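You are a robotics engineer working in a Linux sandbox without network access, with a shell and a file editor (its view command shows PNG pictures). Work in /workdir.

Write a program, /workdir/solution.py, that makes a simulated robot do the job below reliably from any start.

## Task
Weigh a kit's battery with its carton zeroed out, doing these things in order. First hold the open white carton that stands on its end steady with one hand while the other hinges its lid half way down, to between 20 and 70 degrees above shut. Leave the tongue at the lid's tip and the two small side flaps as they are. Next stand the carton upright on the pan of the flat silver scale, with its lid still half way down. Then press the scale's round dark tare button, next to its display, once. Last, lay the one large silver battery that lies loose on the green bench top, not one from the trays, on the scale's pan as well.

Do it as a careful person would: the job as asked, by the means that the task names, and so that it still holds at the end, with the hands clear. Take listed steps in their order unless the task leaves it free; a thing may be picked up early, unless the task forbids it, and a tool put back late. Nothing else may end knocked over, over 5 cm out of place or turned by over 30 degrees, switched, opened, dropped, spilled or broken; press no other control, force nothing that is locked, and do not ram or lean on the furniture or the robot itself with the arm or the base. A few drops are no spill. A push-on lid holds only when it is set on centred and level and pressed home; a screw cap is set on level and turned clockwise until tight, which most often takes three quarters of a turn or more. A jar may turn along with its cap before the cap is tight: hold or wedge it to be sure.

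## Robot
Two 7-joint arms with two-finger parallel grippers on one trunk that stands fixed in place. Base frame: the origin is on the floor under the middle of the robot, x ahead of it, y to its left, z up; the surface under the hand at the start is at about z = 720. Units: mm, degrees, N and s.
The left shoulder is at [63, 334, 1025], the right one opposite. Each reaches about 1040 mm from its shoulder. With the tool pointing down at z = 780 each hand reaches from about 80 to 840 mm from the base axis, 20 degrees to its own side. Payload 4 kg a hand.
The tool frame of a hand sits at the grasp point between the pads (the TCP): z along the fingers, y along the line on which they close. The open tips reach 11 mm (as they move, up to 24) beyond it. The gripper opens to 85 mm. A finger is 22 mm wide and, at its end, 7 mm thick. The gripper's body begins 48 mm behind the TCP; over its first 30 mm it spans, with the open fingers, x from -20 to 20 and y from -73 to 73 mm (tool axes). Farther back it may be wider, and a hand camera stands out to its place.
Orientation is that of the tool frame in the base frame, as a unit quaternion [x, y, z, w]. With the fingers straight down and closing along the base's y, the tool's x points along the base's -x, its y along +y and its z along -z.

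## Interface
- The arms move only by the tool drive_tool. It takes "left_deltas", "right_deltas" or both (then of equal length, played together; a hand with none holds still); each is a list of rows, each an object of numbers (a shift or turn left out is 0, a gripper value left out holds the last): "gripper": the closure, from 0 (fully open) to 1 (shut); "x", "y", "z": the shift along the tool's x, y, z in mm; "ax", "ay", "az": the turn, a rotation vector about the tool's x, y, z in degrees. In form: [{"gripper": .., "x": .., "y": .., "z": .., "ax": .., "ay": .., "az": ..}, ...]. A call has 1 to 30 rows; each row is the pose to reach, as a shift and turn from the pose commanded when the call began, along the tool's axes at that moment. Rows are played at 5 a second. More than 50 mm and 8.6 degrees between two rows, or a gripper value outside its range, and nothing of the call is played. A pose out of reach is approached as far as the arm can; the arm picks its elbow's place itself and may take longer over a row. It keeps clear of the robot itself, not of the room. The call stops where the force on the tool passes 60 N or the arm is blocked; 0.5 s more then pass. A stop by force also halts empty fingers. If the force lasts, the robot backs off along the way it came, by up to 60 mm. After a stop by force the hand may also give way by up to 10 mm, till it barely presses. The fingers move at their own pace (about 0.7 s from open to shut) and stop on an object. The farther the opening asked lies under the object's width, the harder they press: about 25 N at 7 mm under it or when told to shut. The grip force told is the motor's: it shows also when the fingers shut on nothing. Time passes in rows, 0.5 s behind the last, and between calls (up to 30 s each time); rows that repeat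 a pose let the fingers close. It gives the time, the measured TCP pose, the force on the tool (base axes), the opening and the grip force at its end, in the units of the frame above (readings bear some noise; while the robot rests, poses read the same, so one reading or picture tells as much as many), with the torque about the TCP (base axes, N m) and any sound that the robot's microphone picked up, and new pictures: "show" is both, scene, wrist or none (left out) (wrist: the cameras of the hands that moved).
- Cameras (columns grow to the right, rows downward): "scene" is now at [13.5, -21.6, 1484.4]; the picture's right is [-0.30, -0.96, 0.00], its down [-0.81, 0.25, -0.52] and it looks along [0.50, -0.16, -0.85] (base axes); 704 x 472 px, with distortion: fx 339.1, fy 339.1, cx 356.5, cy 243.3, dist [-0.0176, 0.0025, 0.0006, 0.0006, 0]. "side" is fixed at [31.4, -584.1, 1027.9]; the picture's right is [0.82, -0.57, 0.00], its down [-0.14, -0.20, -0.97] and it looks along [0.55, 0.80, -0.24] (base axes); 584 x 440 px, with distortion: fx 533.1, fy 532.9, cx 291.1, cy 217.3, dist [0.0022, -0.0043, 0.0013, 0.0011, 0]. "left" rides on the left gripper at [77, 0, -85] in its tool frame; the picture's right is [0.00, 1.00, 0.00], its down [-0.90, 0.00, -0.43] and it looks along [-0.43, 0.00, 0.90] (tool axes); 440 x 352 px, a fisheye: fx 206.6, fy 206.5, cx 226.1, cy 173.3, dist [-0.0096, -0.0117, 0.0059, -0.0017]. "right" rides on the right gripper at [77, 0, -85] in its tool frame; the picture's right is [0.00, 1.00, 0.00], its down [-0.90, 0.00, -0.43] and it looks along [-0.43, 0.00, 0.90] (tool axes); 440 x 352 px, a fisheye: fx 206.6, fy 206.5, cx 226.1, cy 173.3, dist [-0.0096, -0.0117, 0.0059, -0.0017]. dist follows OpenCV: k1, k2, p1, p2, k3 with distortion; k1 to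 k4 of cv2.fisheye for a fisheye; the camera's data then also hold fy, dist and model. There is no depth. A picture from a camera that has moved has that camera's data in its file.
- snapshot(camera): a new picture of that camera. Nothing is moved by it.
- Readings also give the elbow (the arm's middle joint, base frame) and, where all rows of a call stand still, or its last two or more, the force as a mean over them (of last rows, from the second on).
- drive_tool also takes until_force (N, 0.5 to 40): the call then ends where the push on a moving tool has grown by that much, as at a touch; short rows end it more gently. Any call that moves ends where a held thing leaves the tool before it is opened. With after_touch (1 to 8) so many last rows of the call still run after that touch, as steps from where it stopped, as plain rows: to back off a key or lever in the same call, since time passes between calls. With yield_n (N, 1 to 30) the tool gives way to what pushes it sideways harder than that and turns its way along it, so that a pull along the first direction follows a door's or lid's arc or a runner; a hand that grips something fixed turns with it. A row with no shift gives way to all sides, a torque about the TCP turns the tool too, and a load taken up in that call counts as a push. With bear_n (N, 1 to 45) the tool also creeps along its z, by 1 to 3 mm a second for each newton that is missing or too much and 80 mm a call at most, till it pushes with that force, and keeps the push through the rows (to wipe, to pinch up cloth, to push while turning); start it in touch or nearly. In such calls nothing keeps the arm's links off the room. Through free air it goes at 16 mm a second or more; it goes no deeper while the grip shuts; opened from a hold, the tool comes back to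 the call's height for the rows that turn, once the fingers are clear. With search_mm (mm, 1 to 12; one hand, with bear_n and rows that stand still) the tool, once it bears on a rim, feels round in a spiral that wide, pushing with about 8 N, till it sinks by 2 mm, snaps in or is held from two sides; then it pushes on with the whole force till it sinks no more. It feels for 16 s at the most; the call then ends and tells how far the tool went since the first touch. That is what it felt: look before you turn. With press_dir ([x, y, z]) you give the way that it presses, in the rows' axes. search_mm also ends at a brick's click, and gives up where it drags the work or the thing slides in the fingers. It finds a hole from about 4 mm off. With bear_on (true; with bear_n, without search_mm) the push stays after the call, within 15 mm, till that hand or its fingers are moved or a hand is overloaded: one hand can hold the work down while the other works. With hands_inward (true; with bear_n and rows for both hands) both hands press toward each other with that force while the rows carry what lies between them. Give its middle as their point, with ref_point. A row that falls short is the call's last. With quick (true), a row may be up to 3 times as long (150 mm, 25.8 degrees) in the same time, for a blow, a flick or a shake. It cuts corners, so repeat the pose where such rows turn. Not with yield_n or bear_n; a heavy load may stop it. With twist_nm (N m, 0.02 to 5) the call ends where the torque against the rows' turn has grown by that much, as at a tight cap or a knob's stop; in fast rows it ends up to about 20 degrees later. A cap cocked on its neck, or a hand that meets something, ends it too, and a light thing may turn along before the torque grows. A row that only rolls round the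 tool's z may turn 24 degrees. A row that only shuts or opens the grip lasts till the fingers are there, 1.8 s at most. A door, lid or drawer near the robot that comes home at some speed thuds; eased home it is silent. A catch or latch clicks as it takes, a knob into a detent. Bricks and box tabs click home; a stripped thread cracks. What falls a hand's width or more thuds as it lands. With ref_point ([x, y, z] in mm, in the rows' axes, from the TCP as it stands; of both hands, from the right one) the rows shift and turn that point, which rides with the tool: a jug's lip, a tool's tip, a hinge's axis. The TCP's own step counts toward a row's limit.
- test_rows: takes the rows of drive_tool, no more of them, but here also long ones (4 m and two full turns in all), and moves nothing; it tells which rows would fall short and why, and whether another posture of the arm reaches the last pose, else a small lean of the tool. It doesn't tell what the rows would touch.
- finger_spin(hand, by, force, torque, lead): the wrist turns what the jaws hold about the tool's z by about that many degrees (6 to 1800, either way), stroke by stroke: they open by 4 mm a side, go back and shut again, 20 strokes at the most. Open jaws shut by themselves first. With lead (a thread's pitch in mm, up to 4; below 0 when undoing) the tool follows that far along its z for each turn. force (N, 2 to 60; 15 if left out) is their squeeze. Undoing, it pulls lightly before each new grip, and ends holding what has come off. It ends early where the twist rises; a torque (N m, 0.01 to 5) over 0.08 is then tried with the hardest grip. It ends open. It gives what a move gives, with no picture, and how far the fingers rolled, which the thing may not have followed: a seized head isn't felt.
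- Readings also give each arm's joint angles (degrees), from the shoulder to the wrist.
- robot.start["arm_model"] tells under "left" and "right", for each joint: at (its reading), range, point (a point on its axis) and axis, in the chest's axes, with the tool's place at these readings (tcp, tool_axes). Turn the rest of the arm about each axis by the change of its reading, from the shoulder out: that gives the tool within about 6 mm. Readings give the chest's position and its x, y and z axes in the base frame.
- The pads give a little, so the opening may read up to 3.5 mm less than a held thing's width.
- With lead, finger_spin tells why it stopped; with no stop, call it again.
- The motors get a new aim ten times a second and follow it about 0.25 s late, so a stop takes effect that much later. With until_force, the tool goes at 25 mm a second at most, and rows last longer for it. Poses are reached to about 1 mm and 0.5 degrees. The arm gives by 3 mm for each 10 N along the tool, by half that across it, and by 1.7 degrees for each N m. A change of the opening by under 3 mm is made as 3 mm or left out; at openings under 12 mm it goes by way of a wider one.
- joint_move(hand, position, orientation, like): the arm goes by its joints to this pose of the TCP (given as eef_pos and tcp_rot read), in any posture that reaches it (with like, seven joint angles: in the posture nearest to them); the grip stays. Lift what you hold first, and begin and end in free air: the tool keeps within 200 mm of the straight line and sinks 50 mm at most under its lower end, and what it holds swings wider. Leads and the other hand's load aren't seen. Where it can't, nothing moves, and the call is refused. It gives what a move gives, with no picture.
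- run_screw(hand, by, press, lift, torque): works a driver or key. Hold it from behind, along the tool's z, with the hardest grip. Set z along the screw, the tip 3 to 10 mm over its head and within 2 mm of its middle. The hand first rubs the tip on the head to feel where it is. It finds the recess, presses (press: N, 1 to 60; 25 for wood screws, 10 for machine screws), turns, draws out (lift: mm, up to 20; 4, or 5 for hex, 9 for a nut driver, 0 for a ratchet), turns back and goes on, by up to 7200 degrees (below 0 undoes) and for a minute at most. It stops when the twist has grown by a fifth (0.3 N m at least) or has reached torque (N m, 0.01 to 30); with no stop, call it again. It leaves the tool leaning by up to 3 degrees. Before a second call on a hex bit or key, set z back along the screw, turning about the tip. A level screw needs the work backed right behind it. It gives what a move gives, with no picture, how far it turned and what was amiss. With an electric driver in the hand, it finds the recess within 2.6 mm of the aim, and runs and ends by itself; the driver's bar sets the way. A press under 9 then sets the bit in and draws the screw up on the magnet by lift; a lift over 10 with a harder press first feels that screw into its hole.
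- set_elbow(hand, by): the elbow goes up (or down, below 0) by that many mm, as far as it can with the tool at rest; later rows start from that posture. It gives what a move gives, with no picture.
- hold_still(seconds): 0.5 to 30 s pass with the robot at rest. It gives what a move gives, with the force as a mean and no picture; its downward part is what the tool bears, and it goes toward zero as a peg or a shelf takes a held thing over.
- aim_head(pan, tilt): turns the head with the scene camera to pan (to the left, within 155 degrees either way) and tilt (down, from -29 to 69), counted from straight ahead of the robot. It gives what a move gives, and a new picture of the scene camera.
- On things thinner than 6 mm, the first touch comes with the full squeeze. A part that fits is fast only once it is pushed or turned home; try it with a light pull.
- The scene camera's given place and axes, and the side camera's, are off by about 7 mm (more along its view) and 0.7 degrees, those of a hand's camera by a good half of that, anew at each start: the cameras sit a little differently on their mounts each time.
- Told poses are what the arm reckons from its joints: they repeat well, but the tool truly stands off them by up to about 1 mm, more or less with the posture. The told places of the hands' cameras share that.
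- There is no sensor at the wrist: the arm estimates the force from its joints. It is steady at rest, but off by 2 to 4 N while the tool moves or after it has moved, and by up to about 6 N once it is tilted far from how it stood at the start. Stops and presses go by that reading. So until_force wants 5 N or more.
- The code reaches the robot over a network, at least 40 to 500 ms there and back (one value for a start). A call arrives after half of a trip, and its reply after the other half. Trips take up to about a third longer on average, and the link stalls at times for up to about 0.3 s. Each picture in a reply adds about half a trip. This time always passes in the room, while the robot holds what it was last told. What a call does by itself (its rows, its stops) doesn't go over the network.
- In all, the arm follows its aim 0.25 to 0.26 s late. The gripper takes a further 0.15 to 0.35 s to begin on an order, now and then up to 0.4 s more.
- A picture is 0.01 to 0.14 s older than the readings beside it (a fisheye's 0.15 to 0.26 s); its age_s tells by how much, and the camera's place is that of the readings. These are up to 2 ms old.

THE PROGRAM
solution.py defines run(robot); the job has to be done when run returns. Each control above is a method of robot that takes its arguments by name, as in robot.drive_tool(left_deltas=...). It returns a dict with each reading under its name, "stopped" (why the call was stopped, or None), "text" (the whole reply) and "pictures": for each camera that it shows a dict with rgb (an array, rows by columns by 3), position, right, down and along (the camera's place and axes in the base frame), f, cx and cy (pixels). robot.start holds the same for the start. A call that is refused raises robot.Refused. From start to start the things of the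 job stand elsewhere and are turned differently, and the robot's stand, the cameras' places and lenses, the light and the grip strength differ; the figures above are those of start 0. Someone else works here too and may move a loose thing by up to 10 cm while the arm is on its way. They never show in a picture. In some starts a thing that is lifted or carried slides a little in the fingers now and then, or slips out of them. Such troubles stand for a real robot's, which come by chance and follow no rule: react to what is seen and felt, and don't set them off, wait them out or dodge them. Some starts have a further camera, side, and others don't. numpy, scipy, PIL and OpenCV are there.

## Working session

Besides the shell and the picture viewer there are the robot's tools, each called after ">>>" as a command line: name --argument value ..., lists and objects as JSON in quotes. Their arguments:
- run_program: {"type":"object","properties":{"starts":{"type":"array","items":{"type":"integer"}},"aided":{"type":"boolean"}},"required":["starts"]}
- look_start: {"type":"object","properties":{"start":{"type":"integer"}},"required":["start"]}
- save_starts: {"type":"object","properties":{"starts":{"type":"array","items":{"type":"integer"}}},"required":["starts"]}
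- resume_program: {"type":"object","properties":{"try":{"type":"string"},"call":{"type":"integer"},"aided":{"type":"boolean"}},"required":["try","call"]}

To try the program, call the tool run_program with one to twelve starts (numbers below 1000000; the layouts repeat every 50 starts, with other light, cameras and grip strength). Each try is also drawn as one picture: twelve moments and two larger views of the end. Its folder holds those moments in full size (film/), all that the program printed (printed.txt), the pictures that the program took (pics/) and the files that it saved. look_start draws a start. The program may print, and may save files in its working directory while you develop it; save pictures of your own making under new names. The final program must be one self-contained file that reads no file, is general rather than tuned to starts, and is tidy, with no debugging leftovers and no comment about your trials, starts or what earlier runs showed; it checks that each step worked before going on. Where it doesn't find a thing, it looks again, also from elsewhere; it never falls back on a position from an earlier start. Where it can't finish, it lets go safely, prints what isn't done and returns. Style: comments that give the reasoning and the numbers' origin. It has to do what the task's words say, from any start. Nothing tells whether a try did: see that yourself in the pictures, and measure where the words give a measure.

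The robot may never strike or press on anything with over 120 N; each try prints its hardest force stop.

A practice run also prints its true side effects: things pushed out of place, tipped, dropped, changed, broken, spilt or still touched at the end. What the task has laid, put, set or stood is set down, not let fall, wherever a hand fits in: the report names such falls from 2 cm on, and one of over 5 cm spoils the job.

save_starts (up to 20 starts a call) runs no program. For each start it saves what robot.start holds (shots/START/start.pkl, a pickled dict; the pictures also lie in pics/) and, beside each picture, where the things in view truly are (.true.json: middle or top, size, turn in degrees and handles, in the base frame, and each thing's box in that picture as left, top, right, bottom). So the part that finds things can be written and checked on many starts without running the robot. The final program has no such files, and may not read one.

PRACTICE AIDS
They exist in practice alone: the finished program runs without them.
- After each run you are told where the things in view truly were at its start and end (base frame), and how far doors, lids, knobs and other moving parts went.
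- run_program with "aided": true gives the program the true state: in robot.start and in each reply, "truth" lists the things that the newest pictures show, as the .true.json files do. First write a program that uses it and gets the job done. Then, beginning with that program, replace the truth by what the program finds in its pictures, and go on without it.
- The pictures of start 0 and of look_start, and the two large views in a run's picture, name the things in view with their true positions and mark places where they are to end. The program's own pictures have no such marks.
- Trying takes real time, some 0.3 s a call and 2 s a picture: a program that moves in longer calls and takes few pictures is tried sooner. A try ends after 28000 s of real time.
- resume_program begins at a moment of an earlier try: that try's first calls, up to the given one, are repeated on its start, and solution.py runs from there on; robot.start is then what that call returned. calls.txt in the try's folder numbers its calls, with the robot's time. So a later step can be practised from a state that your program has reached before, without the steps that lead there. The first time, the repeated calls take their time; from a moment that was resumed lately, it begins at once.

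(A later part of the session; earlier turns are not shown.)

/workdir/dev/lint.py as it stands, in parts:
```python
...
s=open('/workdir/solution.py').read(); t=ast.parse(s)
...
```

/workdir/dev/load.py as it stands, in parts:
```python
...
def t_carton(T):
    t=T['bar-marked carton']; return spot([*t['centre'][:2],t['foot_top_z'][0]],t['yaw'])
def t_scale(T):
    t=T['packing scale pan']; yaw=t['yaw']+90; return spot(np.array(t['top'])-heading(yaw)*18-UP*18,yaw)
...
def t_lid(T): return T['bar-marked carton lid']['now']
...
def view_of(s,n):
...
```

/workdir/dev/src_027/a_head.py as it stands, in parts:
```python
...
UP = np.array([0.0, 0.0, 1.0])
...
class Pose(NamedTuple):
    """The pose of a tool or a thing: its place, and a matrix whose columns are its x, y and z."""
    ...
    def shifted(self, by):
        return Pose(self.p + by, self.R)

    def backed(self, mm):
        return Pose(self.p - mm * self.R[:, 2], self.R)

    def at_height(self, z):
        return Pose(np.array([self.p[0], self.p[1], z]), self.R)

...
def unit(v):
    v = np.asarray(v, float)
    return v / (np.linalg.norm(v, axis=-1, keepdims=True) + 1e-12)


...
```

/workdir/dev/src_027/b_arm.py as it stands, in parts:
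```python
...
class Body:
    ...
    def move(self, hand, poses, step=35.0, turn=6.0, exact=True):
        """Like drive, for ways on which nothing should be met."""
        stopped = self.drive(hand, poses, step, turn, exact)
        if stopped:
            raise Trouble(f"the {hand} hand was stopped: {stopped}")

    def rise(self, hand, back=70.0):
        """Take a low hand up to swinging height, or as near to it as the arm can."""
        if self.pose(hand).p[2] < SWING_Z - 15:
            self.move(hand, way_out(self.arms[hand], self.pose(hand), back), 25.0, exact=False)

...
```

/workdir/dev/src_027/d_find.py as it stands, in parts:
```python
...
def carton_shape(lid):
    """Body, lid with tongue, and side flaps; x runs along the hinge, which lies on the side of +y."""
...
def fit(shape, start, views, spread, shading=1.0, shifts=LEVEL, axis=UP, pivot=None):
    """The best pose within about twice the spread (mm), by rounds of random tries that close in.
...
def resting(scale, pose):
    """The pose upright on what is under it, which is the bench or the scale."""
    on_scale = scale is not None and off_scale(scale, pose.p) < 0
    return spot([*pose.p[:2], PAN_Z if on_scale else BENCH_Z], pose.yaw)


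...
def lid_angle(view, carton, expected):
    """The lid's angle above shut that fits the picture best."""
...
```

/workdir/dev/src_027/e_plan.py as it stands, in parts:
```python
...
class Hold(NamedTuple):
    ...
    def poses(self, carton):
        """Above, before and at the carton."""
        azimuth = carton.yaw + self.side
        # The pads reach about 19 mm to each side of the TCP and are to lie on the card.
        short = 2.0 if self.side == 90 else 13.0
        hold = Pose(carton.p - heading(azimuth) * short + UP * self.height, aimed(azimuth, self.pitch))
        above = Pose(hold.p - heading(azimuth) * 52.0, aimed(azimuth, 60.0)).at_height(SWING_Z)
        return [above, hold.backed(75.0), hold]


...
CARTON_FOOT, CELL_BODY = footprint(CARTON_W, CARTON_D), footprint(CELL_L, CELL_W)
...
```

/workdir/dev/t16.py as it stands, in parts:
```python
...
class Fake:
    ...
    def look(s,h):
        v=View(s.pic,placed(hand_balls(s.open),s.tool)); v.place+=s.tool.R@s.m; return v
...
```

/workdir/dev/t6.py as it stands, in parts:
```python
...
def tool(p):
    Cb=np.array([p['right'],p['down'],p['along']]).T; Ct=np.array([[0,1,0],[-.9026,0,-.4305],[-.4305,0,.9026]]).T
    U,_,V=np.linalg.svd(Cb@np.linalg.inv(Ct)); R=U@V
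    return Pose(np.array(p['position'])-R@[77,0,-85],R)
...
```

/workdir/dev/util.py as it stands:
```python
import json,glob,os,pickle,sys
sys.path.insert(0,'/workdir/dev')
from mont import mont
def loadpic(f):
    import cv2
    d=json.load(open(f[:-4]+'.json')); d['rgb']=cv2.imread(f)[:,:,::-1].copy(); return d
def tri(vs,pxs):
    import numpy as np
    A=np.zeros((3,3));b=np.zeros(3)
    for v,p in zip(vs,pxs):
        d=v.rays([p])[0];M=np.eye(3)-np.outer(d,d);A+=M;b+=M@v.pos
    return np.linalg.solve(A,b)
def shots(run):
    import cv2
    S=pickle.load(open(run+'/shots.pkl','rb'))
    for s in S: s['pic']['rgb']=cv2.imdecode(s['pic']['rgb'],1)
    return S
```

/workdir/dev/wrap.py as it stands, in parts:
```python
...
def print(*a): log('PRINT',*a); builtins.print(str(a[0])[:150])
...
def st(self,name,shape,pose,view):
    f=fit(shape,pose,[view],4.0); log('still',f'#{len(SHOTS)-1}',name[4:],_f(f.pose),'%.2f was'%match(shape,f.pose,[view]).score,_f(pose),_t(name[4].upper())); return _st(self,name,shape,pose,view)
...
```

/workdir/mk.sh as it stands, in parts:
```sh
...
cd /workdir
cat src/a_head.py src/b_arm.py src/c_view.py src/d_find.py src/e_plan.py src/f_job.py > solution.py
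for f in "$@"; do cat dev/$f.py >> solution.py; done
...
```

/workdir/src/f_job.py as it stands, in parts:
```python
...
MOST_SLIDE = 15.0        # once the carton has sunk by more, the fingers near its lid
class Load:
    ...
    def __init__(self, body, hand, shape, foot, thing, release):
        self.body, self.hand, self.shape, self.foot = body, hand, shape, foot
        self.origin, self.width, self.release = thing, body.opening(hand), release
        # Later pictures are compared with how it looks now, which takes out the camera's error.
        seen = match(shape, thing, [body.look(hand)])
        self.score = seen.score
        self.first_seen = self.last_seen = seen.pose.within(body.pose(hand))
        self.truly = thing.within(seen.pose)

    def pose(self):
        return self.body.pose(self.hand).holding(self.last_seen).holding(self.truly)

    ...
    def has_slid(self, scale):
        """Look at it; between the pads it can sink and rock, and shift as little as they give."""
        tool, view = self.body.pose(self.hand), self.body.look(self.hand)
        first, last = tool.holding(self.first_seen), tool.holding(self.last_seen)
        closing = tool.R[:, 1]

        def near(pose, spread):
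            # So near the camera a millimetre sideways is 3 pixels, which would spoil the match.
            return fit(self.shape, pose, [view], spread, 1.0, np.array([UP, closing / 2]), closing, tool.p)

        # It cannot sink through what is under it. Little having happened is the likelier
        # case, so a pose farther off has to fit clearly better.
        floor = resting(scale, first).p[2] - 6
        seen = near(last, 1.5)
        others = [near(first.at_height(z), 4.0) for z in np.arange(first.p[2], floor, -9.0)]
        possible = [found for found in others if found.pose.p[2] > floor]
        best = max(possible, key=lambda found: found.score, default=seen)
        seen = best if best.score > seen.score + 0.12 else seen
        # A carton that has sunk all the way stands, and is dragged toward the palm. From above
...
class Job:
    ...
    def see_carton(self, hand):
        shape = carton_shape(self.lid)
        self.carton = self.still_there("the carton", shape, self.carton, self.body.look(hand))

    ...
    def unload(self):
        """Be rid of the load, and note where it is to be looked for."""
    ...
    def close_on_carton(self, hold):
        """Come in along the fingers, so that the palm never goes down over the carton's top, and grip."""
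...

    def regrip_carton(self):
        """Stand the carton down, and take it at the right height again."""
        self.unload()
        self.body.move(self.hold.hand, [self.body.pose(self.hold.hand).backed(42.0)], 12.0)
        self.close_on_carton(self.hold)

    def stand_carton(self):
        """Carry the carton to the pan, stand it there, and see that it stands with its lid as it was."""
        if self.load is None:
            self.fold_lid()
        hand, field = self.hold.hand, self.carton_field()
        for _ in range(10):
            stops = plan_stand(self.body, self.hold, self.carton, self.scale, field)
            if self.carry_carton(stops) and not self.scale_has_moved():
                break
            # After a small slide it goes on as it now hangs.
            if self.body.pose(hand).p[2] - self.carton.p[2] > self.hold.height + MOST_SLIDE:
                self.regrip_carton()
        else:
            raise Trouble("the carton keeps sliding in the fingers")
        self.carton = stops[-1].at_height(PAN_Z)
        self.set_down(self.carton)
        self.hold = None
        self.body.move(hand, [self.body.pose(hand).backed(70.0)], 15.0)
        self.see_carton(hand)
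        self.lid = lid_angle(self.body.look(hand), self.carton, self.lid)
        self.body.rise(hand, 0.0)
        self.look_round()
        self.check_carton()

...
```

```bash
cd /workdir; python - <<'E'
p='src/f_job.py'; s=open(p).read()
old='''    def regrip_carton(self):
        """Stand the carton down, and take it at the right height again."""
        self.unload()
        self.body.move(self.hold.hand, [self.body.pose(self.hold.hand).backed(42.0)], 12.0)
        self.close_on_carton(self.hold)
'''
new='''    def leave_carton(self, hand):
        """Draw the open hand off the carton, and see how it stands; its lid creeps up, and a jolt adds to that."""
        self.body.move(hand, [self.body.pose(hand).backed(70.0)], 15.0)
        self.see_carton(hand)
        self.lid = lid_angle(self.body.look(hand), self.carton, self.lid)

    def regrip_carton(self):
        """Stand the carton down, and take it at the right height again."""
        self.unload()
        self.leave_carton(self.hold.hand)
        self.close_on_carton(self.hold)
'''
new=new.replace('"""Draw the open hand off the carton, and see how it stands; its lid creeps up, and a jolt adds to that."""','"""Draw the open hand off the carton, and see how it stands and how far its lid has crept up."""')
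assert old in s; s=s.replace(old,new)
old='''        self.body.move(hand, [self.body.pose(hand).backed(70.0)], 15.0)
        self.see_carton(hand)
        self.lid = lid_angle(self.body.look(hand), self.carton, self.lid)
        self.body.rise(hand, 0.0)
'''
new='''        self.leave_carton(hand)
        self.body.rise(hand, 0.0)
'''
assert old in s; s=s.replace(old,new)
open(p,'w').write(s)
p='src/e_plan.py'; s=open(p).read()
old='''        # The pads reach about 19 mm to each side of the TCP and are to lie on the card.
        short = 2.0 if self.side == 90 else 13.0
'''
new='''        # The pads reach about 19 mm to each side of the TCP and are to lie on the card, while
        # the palm stays some 15 mm off the lid and flap, even when the carton has sunk.
        short = 2.0 if self.side == 90 else 17.0
'''
assert old in s; s=s.replace(old,new)
open(p,'w').write(s)
E
./mk.sh; python dev/lint.py | tail -3; ./mk.sh wrap cslip
```

```text
unused def run
1966 lines 95904 chars
```

>>> run_program --starts '[206,10,24,17]' --aided true

```text
start 206: the program ran to its end; ended at 497 s after 280 calls; force stops 0; side effects: none; picture: runs/031_start206/film.png
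truly, at the start (base frame, mm): bar-marked carton middle [399.0, -27.0, 769.0], turned -14.0 degrees; bar-marked carton lid middle [403.0, -12.0, 827.0], turned to 118.0 degrees (shut 0.0, open 150.0); packing scale pan top [618.0, 130.0, 738.0], turned -90.0 degrees; packing scale tare button middle [514.0, 75.0, 739.0], slid to -0.0 (shut 0.0, open 2.0); large battery middle [436.0, -130.0, 724.0], turned 11.0 degrees; kit tub lid middle [560.0, -335.0, 826.0], turned 90.0 degrees; sealed kit carton middle [530.0, 350.0, 731.0], turned 170.0 degrees; bar-marked carton tongue middle [404.0, -5.0, 841.0], turned to 106.0 degrees (shut 18.0, open 108.0); clear kit tub middle [560.0, -335.0, 770.0], turned 90.0 degrees; bar-marked carton plain-side flap middle [431.0, -33.0, 824.0], turned to 100.0 degrees (shut 0.0, open 120.0); packing scale middle [600.0, 130.0, 729.0], turned -90.0 degrees; bar-marked carton seam-side flap middle [368.0, -17.0, 824.0], turned to 100.0 degrees (shut 0.0, open 120.0); sealed kit carton middle [520.0, 480.0, 731.0], turned -175.0 degrees; ink pad middle [580.0, -150.0, 728.0], turned 90.0 degrees; rubber stamp middle [530.0, -30.0, 759.0], turned 95.0 degrees; black parts bag middle [718.0, 431.0, 742.0]
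truly, at the end (base frame, mm): bar-marked carton middle [637.0, 175.0, 787.0], turned -6.0 degrees; bar-marked carton lid middle [638.0, 180.0, 844.0], turned to 53.1 degrees (shut 0.0, open 150.0); packing scale pan top [618.0, 130.0, 738.0], turned -90.0 degrees; packing scale tare button middle [514.0, 75.0, 739.0], slid to -0.0 (shut 0.0, open 2.0); large battery middle [606.0, 80.0, 742.0], turned 0.0 degrees; kit tub lid middle [560.0, -335.0, 826.0], turned 90.0 degrees; sealed kit carton middle [530.0, 350.0, 731.0], turned 170.0 degrees; bar-marked carton seam-side flap middle [606.0, 180.0, 842.0], turned to 97.1 degrees (shut 0.0, open 120.0); clear kit tub middle [560.0, -335.0, 770.0], turned 90.0 degrees; bar-marked carton tongue middle [637.0, 170.0, 856.0], turned to 106.2 degrees (shut 18.0, open 108.0); sealed kit carton middle [520.0, 480.0, 731.0], turned -175.0 degrees; ink pad middle [580.0, -150.0, 728.0], turned 90.0 degrees; rubber stamp middle [530.0, -30.0, 759.0], turned 95.0 degrees; bar-marked carton plain-side flap middle [669.0, 173.0, 842.0], turned to 98.7 degrees (shut 0.0, open 120.0); packing scale middle [600.0, 130.0, 729.0], turned -90.0 degrees; tester power switch middle [355.0, 647.0, 768.0], slid to -0.0 (shut 0.0, open 12.0)
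truly, parts that move: bar-marked carton lid turns from 0 (shut) to 150 (open) degrees: 118 at the start, 42.6 to 118 on the way, 53.1 at the end; packing scale tare button slides from 0 (shut) to 2 (open) mm: -0 at the start, -0 to -0 on the way, -0 at the end; bar-marked carton tongue turns from 18 (shut) to 108 (open) degrees: 106 at the start, 106 to 106.2 on the way, 106.2 at the end; bar-marked carton plain-side flap turns from 0 (shut) to 120 (open) degrees: 100 at the start, 98.7 to 100 on the way, 98.7 at the end; bar-marked carton seam-side flap turns from 0 (shut) to 120 (open) degrees: 100 at the start, 97.1 to 100 on the way, 97.1 at the end; tester power switch slides from 0 (shut) to 12 (open) mm: -0 at the start, -0 to -0 on the way, -0 at the end; test key slides from 0 (shut) to 4 (open) mm: -0 at the start, -0 to -0 on the way, -0 at the end; add key slides from 0 (shut) to 4 (open) mm: -0 at the start, -0 to -0 on the way, -0 at the end
Trouble: the carton is no longer seen in the fingers.
Trouble: the fingers did not close on the carton (opening 22 mm).
Trouble: the battery slipped out of the fingers.
Done: the carton stands on the pan with its lid at about 50 degrees, the scale is tared and the battery lies on the pan.

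start 10: the program ran to its end; ended at 397 s after 200 calls; force stops 0; side effects: none; picture: runs/031_start10/film.png
truly, at the start (base frame, mm): bar-marked carton middle [481.0, 58.0, 769.0], turned 29.0 degrees; bar-marked carton lid middle [474.0, 72.0, 827.0], turned to 118.0 degrees (shut 0.0, open 150.0); packing scale pan top [668.0, 130.0, 738.0], turned -90.0 degrees; packing scale tare button middle [564.0, 75.0, 739.0], slid to -0.0 (shut 0.0, open 2.0); large battery middle [414.0, -242.0, 724.0], turned -72.0 degrees; bar-marked carton tongue middle [470.0, 78.0, 841.0], turned to 106.0 degrees (shut 18.0, open 108.0); bar-marked carton plain-side flap middle [508.0, 75.0, 824.0], turned to 100.0 degrees (shut 0.0, open 120.0); rubber stamp middle [580.0, -30.0, 759.0], turned 95.0 degrees; kit tub lid middle [610.0, -335.0, 826.0], turned 90.0 degrees; ink pad middle [630.0, -150.0, 728.0], turned 90.0 degrees; clear kit tub middle [610.0, -335.0, 770.0], turned 90.0 degrees; sealed kit carton middle [580.0, 350.0, 731.0], turned 170.0 degrees; parts scoop middle [770.0, -15.0, 741.0], turned -175.0 degrees; packing scale middle [650.0, 130.0, 729.0], turned -90.0 degrees; lot card middle [800.0, -150.0, 720.0], turned 99.0 degrees; sealed kit carton middle [570.0, 480.0, 731.0], turned -175.0 degrees
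truly, at the end (base frame, mm): bar-marked carton middle [690.0, 166.0, 787.0], turned 29.0 degrees; bar-marked carton lid middle [688.0, 170.0, 843.0], turned to 46.4 degrees (shut 0.0, open 150.0); packing scale pan top [668.0, 130.0, 738.0], turned -90.0 degrees; packing scale tare button middle [564.0, 75.0, 739.0], slid to -0.0 (shut 0.0, open 2.0); large battery middle [622.0, 119.0, 742.0], turned 90.0 degrees; kit tub lid middle [610.0, -335.0, 826.0], turned 90.0 degrees; sealed kit carton middle [580.0, 350.0, 731.0], turned 170.0 degrees; clear kit tub middle [610.0, -335.0, 770.0], turned 90.0 degrees; sealed kit carton middle [570.0, 480.0, 731.0], turned -175.0 degrees; bar-marked carton tongue middle [693.0, 160.0, 855.0], turned to 106.2 degrees (shut 18.0, open 108.0); rubber stamp middle [580.0, -30.0, 759.0], turned 95.0 degrees; ink pad middle [630.0, -150.0, 728.0], turned 90.0 degrees; tester power switch middle [405.0, 647.0, 768.0], slid to -0.0 (shut 0.0, open 12.0); packing scale middle [650.0, 130.0, 729.0], turned -90.0 degrees; test key middle [404.0, 702.0, 765.0], slid to -0.0 (shut 0.0, open 4.0)
truly, parts that move: bar-marked carton lid turns from 0 (shut) to 150 (open) degrees: 118 at the start, 43 to 118 on the way, 46.4 at the end; packing scale tare button slides from 0 (shut) to 2 (open) mm: -0 at the start, -0 to -0 on the way, -0 at the end; bar-marked carton tongue turns from 18 (shut) to 108 (open) degrees: 106 at the start, 106 to 106.2 on the way, 106.2 at the end; bar-marked carton plain-side flap turns from 0 (shut) to 120 (open) degrees: 100 at the start, 98.8 to 100 on the way, 98.8 at the end; tester power switch slides from 0 (shut) to 12 (open) mm: -0 at the start, -0 to -0 on the way, -0 at the end; test key slides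 from 0 (shut) to 4 (open) mm: -0 at the start, -0 to -0 on the way, -0 at the end; bar-marked carton seam-side flap turns from 0 (shut) to 120 (open) degrees: 100 at the start, 98.8 to 100 on the way, 98.8 at the end; add key slides from 0 (shut) to 4 (open) mm: -0 at the start, -0 to -0 on the way, -0 at the end
Trouble: the battery is not where it was.
Done: the carton stands on the pan with its lid at about 44 degrees, the scale is tared and the battery lies on the pan.

start 24: the program ran to its end; ended at 322 s after 250 calls; force stops 0; side effects: none; picture: runs/031_start24/film.png
truly, at the start (base frame, mm): bar-marked carton middle [514.0, 25.0, 769.0], turned 71.0 degrees; bar-marked carton lid middle [499.0, 30.0, 827.0], turned to 118.0 degrees (shut 0.0, open 150.0); packing scale pan top [718.0, 130.0, 738.0], turned -90.0 degrees; packing scale tare button middle [614.0, 75.0, 739.0], slid to -0.0 (shut 0.0, open 2.0); large battery middle [386.0, -159.0, 724.0], turned 98.0 degrees; bar-marked carton plain-side flap middle [523.0, 56.0, 824.0], turned to 100.0 degrees (shut 0.0, open 120.0); kit tub lid middle [660.0, -335.0, 826.0], turned 90.0 degrees; bar-marked carton seam-side flap middle [502.0, -5.0, 824.0], turned to 100.0 degrees (shut 0.0, open 120.0); bar-marked carton tongue middle [492.0, 33.0, 841.0], turned to 106.0 degrees (shut 18.0, open 108.0); sealed kit carton middle [630.0, 350.0, 731.0], turned 170.0 degrees; clear kit tub middle [660.0, -335.0, 770.0], turned 90.0 degrees; packing scale middle [700.0, 130.0, 729.0], turned -90.0 degrees; rubber stamp middle [630.0, -30.0, 759.0], turned 95.0 degrees; ink pad middle [680.0, -150.0, 728.0], turned 90.0 degrees; sealed kit carton middle [620.0, 480.0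, 731.0], turned -175.0 degrees; black parts bag middle [818.0, 431.0, 742.0]
truly, at the end (base frame, mm): bar-marked carton middle [737.0, 172.0, 787.0], turned -13.0 degrees; bar-marked carton lid middle [738.0, 176.0, 843.0], turned to 49.2 degrees (shut 0.0, open 150.0); packing scale pan top [718.0, 130.0, 738.0], turned -90.0 degrees; packing scale tare button middle [614.0, 75.0, 739.0], slid to -0.0 (shut 0.0, open 2.0); large battery middle [676.0, 118.0, 742.0], turned 105.0 degrees; kit tub lid middle [660.0, -335.0, 826.0], turned 90.0 degrees; sealed kit carton middle [630.0, 350.0, 731.0], turned 170.0 degrees; clear kit tub middle [660.0, -335.0, 770.0], turned 90.0 degrees; bar-marked carton seam-side flap middle [707.0, 181.0, 842.0], turned to 98.8 degrees (shut 0.0, open 120.0); sealed kit carton middle [620.0, 480.0, 731.0], turned -175.0 degrees; rubber stamp middle [630.0, -30.0, 759.0], turned 95.0 degrees; tester power switch middle [455.0, 647.0, 768.0], slid to -0.0 (shut 0.0, open 12.0); bar-marked carton tongue middle [736.0, 166.0, 855.0], turned to 106.2 degrees (shut 18.0, open 108.0); ink pad middle [680.0, -150.0, 728.0], turned 90.0 degrees; test key middle [454.0, 702.0, 765.0], slid to -0.0 (shut 0.0, open 4.0); packing scale middle [700.0, 130.0, 729.0], turned -90.0 degrees
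truly, parts that move: bar-marked carton lid turns from 0 (shut) to 150 (open) degrees: 118 at the start, 44.3 to 118 on the way, 49.2 at the end; packing scale tare button slides from 0 (shut) to 2 (open) mm: -0 at the start, -0 to -0 on the way, -0 at the end; bar-marked carton plain-side flap turns from 0 (shut) to 120 (open) degrees: 100 at the start, 98.8 to 100 on the way, 98.8 at the end; bar-marked carton seam-side flap turns from 0 (shut) to 120 (open) degrees: 100 at the start, 98.8 to 100 on the way, 98.8 at the end; bar-marked carton tongue turns from 18 (shut) to 108 (open) degrees: 106 at the start, 106 to 106.2 on the way, 106.2 at the end; tester power switch slides from 0 (shut) to 12 (open) mm: -0 at the start, -0 to -0 on the way, -0 at the end; test key slides from 0 (shut) to 4 (open) mm: -0 at the start, -0 to -0 on the way, -0 at the end; add key slides from 0 (shut) to 4 (open) mm: -0 at the start, -0 to -0 on the way, -0 at the end
Done: the carton stands on the pan with its lid at about 48 degrees, the scale is tared and the battery lies on the pan.

start 17: the program ran to its end; ended at 386 s after 250 calls; force stops 0; side effects: none; picture: runs/031_start17/film.png
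truly, at the start (base frame, mm): bar-marked carton middle [483.0, 152.0, 769.0], turned -155.0 degrees; bar-marked carton lid middle [490.0, 138.0, 827.0], turned to 118.0 degrees (shut 0.0, open 150.0); packing scale pan top [668.0, 180.0, 738.0], turned -90.0 degrees; packing scale tare button middle [564.0, 125.0, 739.0], slid to -0.0 (shut 0.0, open 2.0); large battery middle [328.0, -161.0, 724.0], turned -109.0 degrees; bar-marked carton seam-side flap middle [513.0, 164.0, 824.0], turned to 100.0 degrees (shut 0.0, open 120.0); bar-marked carton tongue middle [493.0, 131.0, 841.0], turned to 106.0 degrees (shut 18.0, open 108.0); sealed kit carton middle [580.0, 400.0, 731.0], turned 170.0 degrees; bar-marked carton plain-side flap middle [455.0, 137.0, 824.0], turned to 100.0 degrees (shut 0.0, open 120.0); sealed kit carton middle [570.0, 530.0, 731.0], turned -175.0 degrees; packing scale middle [650.0, 180.0, 729.0], turned -90.0 degrees; kit tub lid middle [610.0, -285.0, 826.0], turned 90.0 degrees; rubber stamp middle [580.0, 20.0, 759.0], turned 95.0 degrees; black parts bag middle [768.0, 481.0, 742.0]; ink pad middle [630.0, -100.0, 728.0], turned 90.0 degrees; clear kit tub middle [610.0, -285.0, 770.0], turned 90.0 degrees
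truly, at the end (base frame, mm): bar-marked carton middle [701.0, 217.0, 787.0], turned -153.0 degrees; bar-marked carton lid middle [703.0, 214.0, 842.0], turned to 40.7 degrees (shut 0.0, open 150.0); packing scale pan top [668.0, 180.0, 738.0], turned -90.0 degrees; packing scale tare button middle [564.0, 125.0, 739.0], slid to -0.0 (shut 0.0, open 2.0); large battery middle [630.0, 165.0, 742.0], turned 90.0 degrees; bar-marked carton tongue middle [697.0, 225.0, 853.0], turned to 106.2 degrees (shut 18.0, open 108.0); kit tub lid middle [610.0, -285.0, 826.0], turned 90.0 degrees; clear kit tub middle [610.0, -285.0, 770.0], turned 90.0 degrees; sealed kit carton middle [580.0, 400.0, 731.0], turned 170.0 degrees; ink pad middle [630.0, -100.0, 728.0], turned 90.0 degrees; packing scale middle [650.0, 180.0, 729.0], turned -90.0 degrees; rubber stamp middle [580.0, 20.0, 759.0], turned 95.0 degrees; sealed kit carton middle [570.0, 530.0, 731.0], turned -175.0 degrees; tape dispenser middle [790.0, -290.0, 756.0], turned 114.0 degrees; lot card middle [800.0, -100.0, 720.0], turned 99.0 degrees; black parts bag middle [768.0, 481.0, 742.0]
truly, parts that move: bar-marked carton lid turns from 0 (shut) to 150 (open) degrees: 118 at the start, 37.9 to 118.1 on the way, 40.7 at the end; packing scale tare button slides from 0 (shut) to 2 (open) mm: -0 at the start, -0 to -0 on the way, -0 at the end; bar-marked carton seam-side flap turns from 0 (shut) to 120 (open) degrees: 100 at the start, 99.1 to 100 on the way, 99.1 at the end; bar-marked carton tongue turns from 18 (shut) to 108 (open) degrees: 106 at the start, 106 to 106.2 on the way, 106.2 at the end; bar-marked carton plain-side flap turns from 0 (shut) to 120 (open) degrees: 100 at the start, 99.1 to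 100 on the way, 99.1 at the end; tester power switch slides from 0 (shut) to 12 (open) mm: -0 at the start, -0 to -0 on the way, -0 at the end; test key slides from 0 (shut) to 4 (open) mm: -0 at the start, -0 to -0 on the way, -0 at the end
Trouble: the battery slipped out of the fingers.
Trouble: the battery slipped out of the fingers.
Done: the carton stands on the pan with its lid at about 41 degrees, the scale is tared and the battery lies on the pan.
```

```bash
cd /workdir; for n in 206; do echo == $n; grep -E "DROPPED|slid|held|regrip|PRINT|stop |still.*carton|load |lid_angle|set_down|plan_holds" runs/031_start$n/log.txt | sed 's/ S(.*//' | cut -c1-140 | head -75; done;  for n in 10 24 17; do echo == $n; grep -E "DROPPED|slid|PRINT|lid_angle" runs/031_start$n/log.txt | sed 's/ S(.*//' | cut -c1-130; done
```

```text
== 206
   11 plan_holds [(97, 'right', 0, 34.0, 50.0, 78), (105, 'right', 0, 34.0, 62.0, 76), (146, 'right', 90, 34.0, 50.0, 118)]
   44 still #5 carton (402 -28 720 y-14 t0) 0.74 was (399 -28 720 y-14 t0) C(399 -27 720 y-14 t0)
   48 still #6 carton (401 -28 720 y-14 t0) 0.72 was (402 -28 720 y-14 t0) C(399 -27 720 y-14 t0)
   50 still #7 carton (401 -28 720 y-14 t0) 0.70 was (401 -28 720 y-14 t0) C(399 -27 720 y-14 t0)
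   53 still #8 carton (402 -28 720 y-13 t0) 0.66 was (401 -28 720 y-14 t0) C(399 -27 720 y-14 t0)
   56 load #9 (402 -28 720 y-14 t0) 0.67 off [-0.3 -0.6  0.2] -0.1 C(399 -26 720 y-14 t0)
   56 lid_angle #10 116.0 lid 118
   82 lid_angle #11 45.0 lid 43
   89 load #12 (402 -28 720 y-14 t0) 0.74 off [ 0.2 -1.  -0.7] -0.4 C(399 -26 720 y-14 t0)
   92 held #13 (402 -27 748 y-14 t0) 0.70  C(399 -26 748 y-14 t0)
  101 DROPPED 10.0 C(404 11 720 y-13 t0) lid 44
  101 slid #15 (406 10 719 y-14 t0) 0.71 exp (416 8 748 y-12 t0) C(404 11 720 y-13 t0)
  101 > regrip_carton
  101 > set_down (406 10 720 y-14 t0)
  107    stop stopped in row 9 (right hand): the force on the tool changed by as much as  None ('right', np.float64(798.1), np.float64(-1.0)
  109 < set_down
  111 still #16 carton (406 12 720 y-11 t0) 0.75 was (406 10 720 y-14 t0) C(404 12 720 y-13 t0)
  111 lid_angle #17 42.0 lid 44
  111 still #18 carton (406 12 720 y-11 t0) 0.77 was (406 12 720 y-11 t0) C(404 12 720 y-13 t0)
  116 still #19 carton (407 12 720 y-12 t0) 0.74 was (406 12 720 y-11 t0) C(404 12 720 y-13 t0)
  119 still #20 carton (407 12 720 y-12 t0) 0.72 was (407 12 720 y-12 t0) C(404 12 720 y-13 t0)
  122 load #21 (407 11 720 y-12 t0) 0.71 off [-0.6 -1.6  0.2] -0.6 C(404 13 721 y-11 t0)
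  122 < regrip_carton
  125 held #22 (406 12 747 y-12 t0) 0.68  C(404 13 748 y-11 t0)
  128 held #23 (411 49 748 y-10 t0) 0.60  C(408 50 749 y-10 t1)
  136 DROPPED 14.0 C(412 87 720 y-9 t0) lid 49
  136 slid #25 (433 83 740 y-9 t6) 0.12 exp (428 84 748 y-9 t0) C(412 87 720 y-9 t0)
  136 PRINT Trouble: the carton is no longer seen in the fingers.
  136 > set_down (433 83 720 y-9 t0)
  141    stop stopped in row 4 (right hand): the force on the tool changed by as much as  None ('right', np.float64(800.7), np.float64(-1.0)
  143    stop stopped in row 3 (right hand): the force on the tool changed by as much as  None ('right', np.float64(800.9), np.float64(-1.0)
  145 < set_down
  168 plan_holds [(10, 'right', 0, 34.0, 50.0, 10), (23, 'right', 0, 34.0, 62.0, 11), (45, 'left', 90, 34.0, 50.0, 26)]
  187 still #29 carton (412 88 720 y-7 t0) 0.74 was (410 87 720 y-9 t0) C(410 87 720 y-7 t0)
  190 still #30 carton (412 88 720 y-5 t0) 0.57 was (412 88 720 y-7 t0) C(410 87 720 y-7 t0)
  193 still #31 carton (412 87 720 y-5 t0) 0.54 was (412 88 720 y-5 t0) C(410 87 720 y-7 t0)
  196 still #32 carton (415 89 720 y-7 t0) 0.51 was (412 87 720 y-5 t0) C(410 87 720 y-7 t0)
  198 load #33 (415 89 720 y-5 t0) 0.45 off [-2.7 -2.9  4.9] 2.6 C(410 90 720 y-5 t0)
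  201 PRINT Trouble: the fingers did not close on the carton (opening 22 mm).
  227 plan_holds [(7, 'right', 0, 34.0, 50.0, 7), (19, 'right', 0, 34.0, 62.0, 7), (39, 'left', 90, 34.0, 50.0, 27)]
  241 still #37 carton (411 92 720 y-5 t0) 0.74 was (410 91 720 y-6 t0) C(410 90 720 y-5 t0)
  244 still #38 carton (413 89 720 y-5 t0) 0.57 was (411 92 720 y-5 t0) C(410 90 720 y-5 t0)
  246 still #39 carton (413 89 720 y-6 t0) 0.52 was (413 89 720 y-5 t0) C(410 90 720 y-5 t0)
  249 still #40 carton (414 90 720 y-5 t0) 0.46 was (413 89 720 y-6 t0) C(410 90 720 y-5 t0)
  252 load #41 (414 89 720 y-6 t0) 0.53 off [-1.1 -2.2  4.5] 2.1 C(410 90 720 y-6 t0)
  252 lid_angle #42 48.0 lid 52
  252 load #43 (414 89 720 y-6 t0) 0.61 off [ 0.6 -1.  -0.3] 1.1 C(410 90 720 y-6 t0)
  257 held #44 (413 89 748 y-6 t0) 0.56  C(410 90 748 y-6 t0)
  260 held #45 (450 102 747 y-6 t0) 0.42  C(446 103 748 y-6 t0)
  263 held #46 (461 106 749 y-6 t0) 0.40  C(458 108 749 y-6 t0)
  266 held #47 (473 111 747 y-6 t0) 0.40  C(470 112 748 y-6 t0)
  268 held #48 (485 116 748 y-6 t0) 0.38  C(482 117 748 y-6 t0)
  271 held #49 (498 120 748 y-6 t0) 0.39  C(494 121 748 y-6 t0)
  274 held #50 (533 133 748 y-6 t0) 0.45  C(529 135 749 y-6 t0)
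  278 held #51 (570 147 749 y-6 t0) 0.49  C(567 148 749 y-5 t0)
  281 held #52 (604 161 747 y-6 t0) 0.53  C(601 162 748 y-6 t0)
  285 held #53 (641 173 748 y-6 t0) 0.61  C(638 174 749 y-6 t0)
  285 > set_down (641 174 738 y-6 t0)
  296    stop stopped in row 12 (right hand): the force on the tool changed by as much as None ('right', np.float64(800.0), np.float64(-2.0)
  297 < set_down
  300 still #57 carton (641 175 738 y-5 t0) 0.74 was (641 174 738 y-6 t0) C(637 175 738 y-6 t0)
  300 lid_angle #58 50.0 lid 53
  365    stop None click ('left', np.float64(794.4), np.float64(-1.0))
  409 load #73 (421 -133 720 y11 t0) 0.83 off [ 0.  -0.2 -0.3] 0.1 B(420 -133 720 y11 t0)
  412    stop stopped in row 3 (left hand): the held thing left the tool; the commanded p None ('left', np.float64(779.0), np.float64(-0.0))
  412 PRINT Trouble: the battery slipped out of the fingers.
  461 load #82 (419 -133 720 y11 t0) 0.82 off [ 0.3 -0.2 -0.6] -0.2 B(418 -134 720 y11 t0)
  463 held #83 (418 -138 753 y11 t0) 0.83  B(416 -138 753 y11 t0)
  468 held #84 (398 121 754 y1 t0) 0.81  B(397 121 753 y1 t0)
  470 held #85 (421 138 752 y0 t0) 0.77  B(420 138 752 y0 t0)
  474 held #86 (591 79 753 y0 t0) 0.58  B(590 80 753 y0 t0)
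  474 > set_down (591 80 738 y0 t0)
  480    stop stopped in row 12 (left hand): the force on the tool changed by as much as  None ('left', np.float64(763.3), np.float64(1.0))
  481 < set_down
  495 PRINT Done: the carton stands on the pan with its lid at about 50 degrees, the scale is tared and the battery lies on the pan.
== 10
   64 lid_angle #10 116.0 lid 118
   88 lid_angle #11 44.0 lid 43
  109 DROPPED 10.0 C(476 93 720 y28 t0) lid 44
  109 slid #15 (471 90 724 y26 t0) 0.50 exp (482 97 748 y28 t0) C(476 93 720 y28 t0)
  120 lid_angle #17 44.0 lid 44
  190 lid_angle #37 44.0 lid 46
  287 PRINT Trouble: the battery is not where it was.
  395 PRINT Done: the carton stands on the pan with its lid at about 44 degrees, the scale is tared and the battery lies on the pa
== 24
   52 lid_angle #10 116.0 lid 118
   72 lid_angle #11 45.0 lid 44
   87 DROPPED 10.0 C(513 63 720 y62 t0) lid 45
   87 slid #15 (513 62 721 y61 t0) 0.73 exp (519 73 748 y62 t0) C(513 63 720 y62 t0)
   95 lid_angle #17 45.0 lid 45
  117 DROPPED 14.0 C(515 139 720 y39 t0) lid 47
  117 slid #25 (515 139 720 y39 t0) 0.67 exp (525 148 748 y39 t0) C(515 139 720 y39 t0)
  125 lid_angle #27 45.0 lid 47
  146 DROPPED 4.0 C(515 188 720 y17 t0) lid 48
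  146 slid #35 (515 188 721 y17 t0) 0.69 exp (519 189 747 y17 t0) C(515 188 720 y17 t0)
  154 lid_angle #37 45.0 lid 48
  204 lid_angle #57 48.0 lid 49
  322 PRINT Done: the carton stands on the pan with its lid at about 48 degrees, the scale is tared and the battery lies on the pa
== 17
   52 lid_angle #10 119.0 lid 118
   73 lid_angle #11 38.0 lid 38
   89 DROPPED 10.0 C(481 193 720 y-153 t0) lid 39
   89 slid #15 (476 191 722 y-153 t0) 0.59 exp (486 195 747 y-154 t0) C(481 193 720 y-153 t0)
   97 lid_angle #17 40.0 lid 39
  144 lid_angle #36 41.0 lid 40
  227 PRINT Trouble: the battery slipped out of the fingers.
  281 PRINT Trouble: the battery slipped out of the fingers.
  386 PRINT Done: the carton stands on the pan with its lid at about 41 degrees, the scale is tared and the battery lies on the pa
```

```bash
cd /workdir; cp src/f_job.py dev/f_job_031.py; python - <<'E'
p='src/f_job.py'; s=open(p).read()
a=s.index("        # It cannot sink through what is under it. Little having")
b=s.index("        self.score = seen.score\n        # Half of its room")
new='''        floor = resting(scale, first).shifted(-UP * self.truly.p[2])
        others = [near(first.at_height(z), 4.0) for z in np.arange(first.p[2], floor.p[2] - 6, -9.0)]
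        possible = [found for found in others if found.pose.p[2] > floor.p[2] - 6]
        # What has sunk all the way stands upright, and is dragged toward the palm. From above
        # that looks like rocking, but to right a carton then would take the palm over its flap.
        if first.p[2] - floor.p[2] > MOST_SLIDE + 5:
            dragged = floor.shifted(-8.0 * unit(tool.R[:, 2] * (1, 1, 0)))
            possible = [found for found in possible if found.pose.p[2] > floor.p[2] + 6]
            possible += [fit(self.shape, start, [view], 4.0) for start in (floor, dragged)]
        # Little having happened is the likelier case, so a pose farther off has to fit clearly better.
        seen = near(last, 1.5)
        best = max(possible, key=lambda found: found.score, default=seen)
        seen = best if best.score > seen.score + 0.12 else seen
'''
s=s[:a]+new+s[b:]
open(p,'w').write(s)
E
cat > dev/t18.py <<'E'
import sys
exec(open('/workdir/dev/load.py').read())
from multiprocessing import Pool
def cls(f):
    g=dict(globals()); exec(open(f).read(),g); return g['Load']
LOADS={'old':cls('/workdir/dev/f_job_031.py'),'new':cls('/workdir/src/f_job.py')}
class Fake:
    def at(s,shot,n): s.v=view_of(shot,n); st=shot['state']; h=shot['cam']; s.t=Pose(np.array(st[h+'_eef_pos'],float),Rotation.from_quat(st[h+'_tcp_rot']).as_matrix())
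    def pose(s,h): return s.t
    def opening(s,h): return 20
    def look(s,h): return s.v
def one(r):
    n=int(r.split('start')[1]); out=[]; b=Fake(); L=None; lid=45
    for k,s in enumerate(shots(r)):
        T=s['truth']
        if s['tag'] in ('see_carton','see_cell'): kind=s['tag']
        if s['tag']=='__init__':
            L=None
            if kind=='see_carton' and t_lid(T)<80:
                b.at(s,n); c=t_carton(T); sh=carton_shape(round(t_lid(T)))
                L={v:C(b,s['cam'],sh,CARTON_FOOT,c,60) for v,C in LOADS.items()}
        if s['tag']=='has_slid' and L:
            b.at(s,n); c=t_carton(T); row=[r[-13:],k,c.p[2]]
            for v,l in L.items():
                sl=l.has_slid(t_scale(T)); p=l.pose(); row+=[sl,np.linalg.norm((p.p-c.p)[:2]),p.p[2]-c.p[2],math.degrees(math.acos(min(1,p.R[2,2]))),l.score]
            out.append(row)
    return out
R=[r[:-10] for r in sorted(sum([glob.glob(f'/workdir/runs/{a}/shots.pkl') for a in sys.argv[1:]],[]))]
with Pool(2) as p: o=sum(p.map(one,R,1),[])
print(len(o),'looks; slides',sum(r[3] for r in o),sum(r[8] for r in o))
for r in o:
    if r[3] or r[8] or r[2]<735: print('%s #%d z%.0f | %d xy%.0f dz%.0f t%.0f %.2f | %d xy%.0f dz%.0f t%.0f %.2f'%tuple(r))
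E
time timeout 570 python dev/t18.py '03[01]*' 010_start5 015_start51
```

```text
146 looks; slides 22 21
ns/010_start5 #15 z720 | 1 xy0 dz1 t0 0.81 | 1 xy0 dz0 t0 0.79
s/015_start51 #14 z720 | 1 xy1 dz-2 t0 0.72 | 1 xy1 dz0 t0 0.77
/030_start206 #15 z720 | 1 xy2 dz0 t0 0.69 | 1 xy2 dz0 t0 0.70
/030_start206 #23 z720 | 1 xy2 dz3 t0 0.61 | 1 xy2 dz0 t0 0.66
/030_start206 #31 z720 | 1 xy7 dz12 t3 0.34 | 1 xy1 dz0 t0 0.61
/030_start206 #50 z748 | 1 xy8 dz-7 t9 0.37 | 1 xy20 dz-28 t0 0.50
/030_start206 #51 z720 | 1 xy3 dz18 t3 0.46 | 1 xy8 dz0 t0 0.70
/030_start206 #56 z745 | 1 xy8 dz-19 t0 0.48 | 1 xy12 dz-16 t7 0.60
/030_start206 #61 z752 | 1 xy3 dz-8 t0 0.45 | 0 xy10 dz-17 t5 0.59
/030_start206 #62 z752 | 0 xy3 dz-7 t1 0.50 | 1 xy6 dz-19 t1 0.62
/030_start206 #63 z752 | 1 xy4 dz-4 t5 0.55 | 0 xy6 dz-20 t1 0.63
ns/030_start5 #15 z720 | 1 xy1 dz0 t0 0.71 | 1 xy1 dz0 t0 0.71
s/030_start51 #15 z720 | 1 xy0 dz-3 t0 0.74 | 1 xy0 dz0 t0 0.78
s/030_start51 #23 z720 | 1 xy0 dz-4 t0 0.72 | 1 xy2 dz0 t0 0.77
s/030_start51 #35 z742 | 1 xy1 dz0 t2 0.71 | 1 xy1 dz0 t2 0.71
s/031_start10 #15 z720 | 1 xy2 dz3 t0 0.49 | 1 xy1 dz0 t0 0.52
s/031_start17 #15 z720 | 1 xy2 dz3 t0 0.57 | 1 xy0 dz0 t0 0.67
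/031_start206 #13 z748 | 1 xy5 dz1 t5 0.52 | 1 xy5 dz1 t5 0.52
/031_start206 #15 z720 | 1 xy5 dz3 t0 0.69 | 1 xy6 dz0 t0 0.72
/031_start206 #25 z720 | 1 xy3 dz3 t0 0.63 | 1 xy2 dz0 t0 0.71
s/031_start24 #15 z720 | 1 xy1 dz2 t0 0.72 | 1 xy1 dz0 t0 0.73
s/031_start24 #25 z720 | 1 xy1 dz1 t0 0.68 | 1 xy1 dz0 t0 0.68
s/031_start24 #35 z720 | 1 xy0 dz1 t0 0.71 | 1 xy0 dz0 t0 0.70
real	1m4.537s
user	1m52.184s
sys	0m6.480s
```

```bash
cd /workdir; python - <<'E'
p='dev/t18.py'; s=open(p).read()
s=s.replace("sh=carton_shape(round(t_lid(T)))","sh=carton_shape(round(t_lid(T))); c=fit(sh,c,[b.v],4.0).pose")
open(p,'w').write(s)
E
time timeout 578 python dev/t18.py '03[01]*' '01[04-8]*' '020*'
```

```text
723 looks; slides 22 22
ns/010_start5 #15 z720 | 1 xy1 dz1 t0 0.81 | 1 xy1 dz0 t0 0.79
s/014_start17 #19 z745 | 1 xy2 dz-1 t4 0.68 | 1 xy2 dz-1 t4 0.68
s/015_start26 #21 z743 | 1 xy1 dz-0 t1 0.67 | 1 xy1 dz-0 t1 0.67
s/015_start51 #14 z720 | 1 xy7 dz3 t2 0.70 | 1 xy5 dz0 t0 0.80
s/016_start17 #21 z742 | 1 xy5 dz-1 t0 0.67 | 1 xy5 dz-1 t0 0.67
/020_start100 #22 z741 | 1 xy2 dz1 t2 0.72 | 1 xy2 dz1 t2 0.72
/030_start206 #15 z720 | 1 xy11 dz1 t0 0.69 | 1 xy11 dz0 t0 0.71
/030_start206 #23 z720 | 1 xy11 dz2 t0 0.61 | 1 xy11 dz0 t0 0.66
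/030_start206 #31 z720 | 1 xy17 dz20 t4 0.35 | 1 xy12 dz0 t0 0.60
/030_start206 #51 z720 | 1 xy7 dz3 t0 0.68 | 1 xy9 dz0 t0 0.72
/030_start206 #56 z745 | 1 xy13 dz2 t5 0.68 | 1 xy13 dz2 t5 0.68
ns/030_start5 #15 z720 | 1 xy1 dz0 t0 0.71 | 1 xy1 dz0 t0 0.71
s/030_start51 #15 z720 | 1 xy6 dz-3 t0 0.74 | 1 xy6 dz0 t0 0.78
s/030_start51 #23 z720 | 1 xy6 dz-4 t0 0.72 | 1 xy6 dz0 t0 0.77
s/030_start51 #35 z742 | 1 xy7 dz-0 t1 0.71 | 1 xy7 dz-0 t1 0.71
s/031_start10 #15 z720 | 1 xy21 dz42 t18 0.31 | 1 xy5 dz0 t0 0.52
s/031_start17 #15 z720 | 1 xy6 dz3 t0 0.57 | 1 xy3 dz0 t0 0.67
/031_start206 #15 z720 | 1 xy10 dz2 t0 0.69 | 1 xy11 dz0 t0 0.72
/031_start206 #25 z720 | 1 xy10 dz3 t0 0.63 | 1 xy11 dz0 t0 0.70
s/031_start24 #15 z720 | 1 xy2 dz1 t0 0.73 | 1 xy2 dz0 t0 0.73
s/031_start24 #25 z720 | 1 xy3 dz1 t0 0.68 | 1 xy3 dz0 t0 0.68
s/031_start24 #35 z720 | 1 xy3 dz0 t0 0.71 | 1 xy3 dz0 t0 0.71
real	4m55.625s
user	9m8.778s
sys	0m28.129s
```

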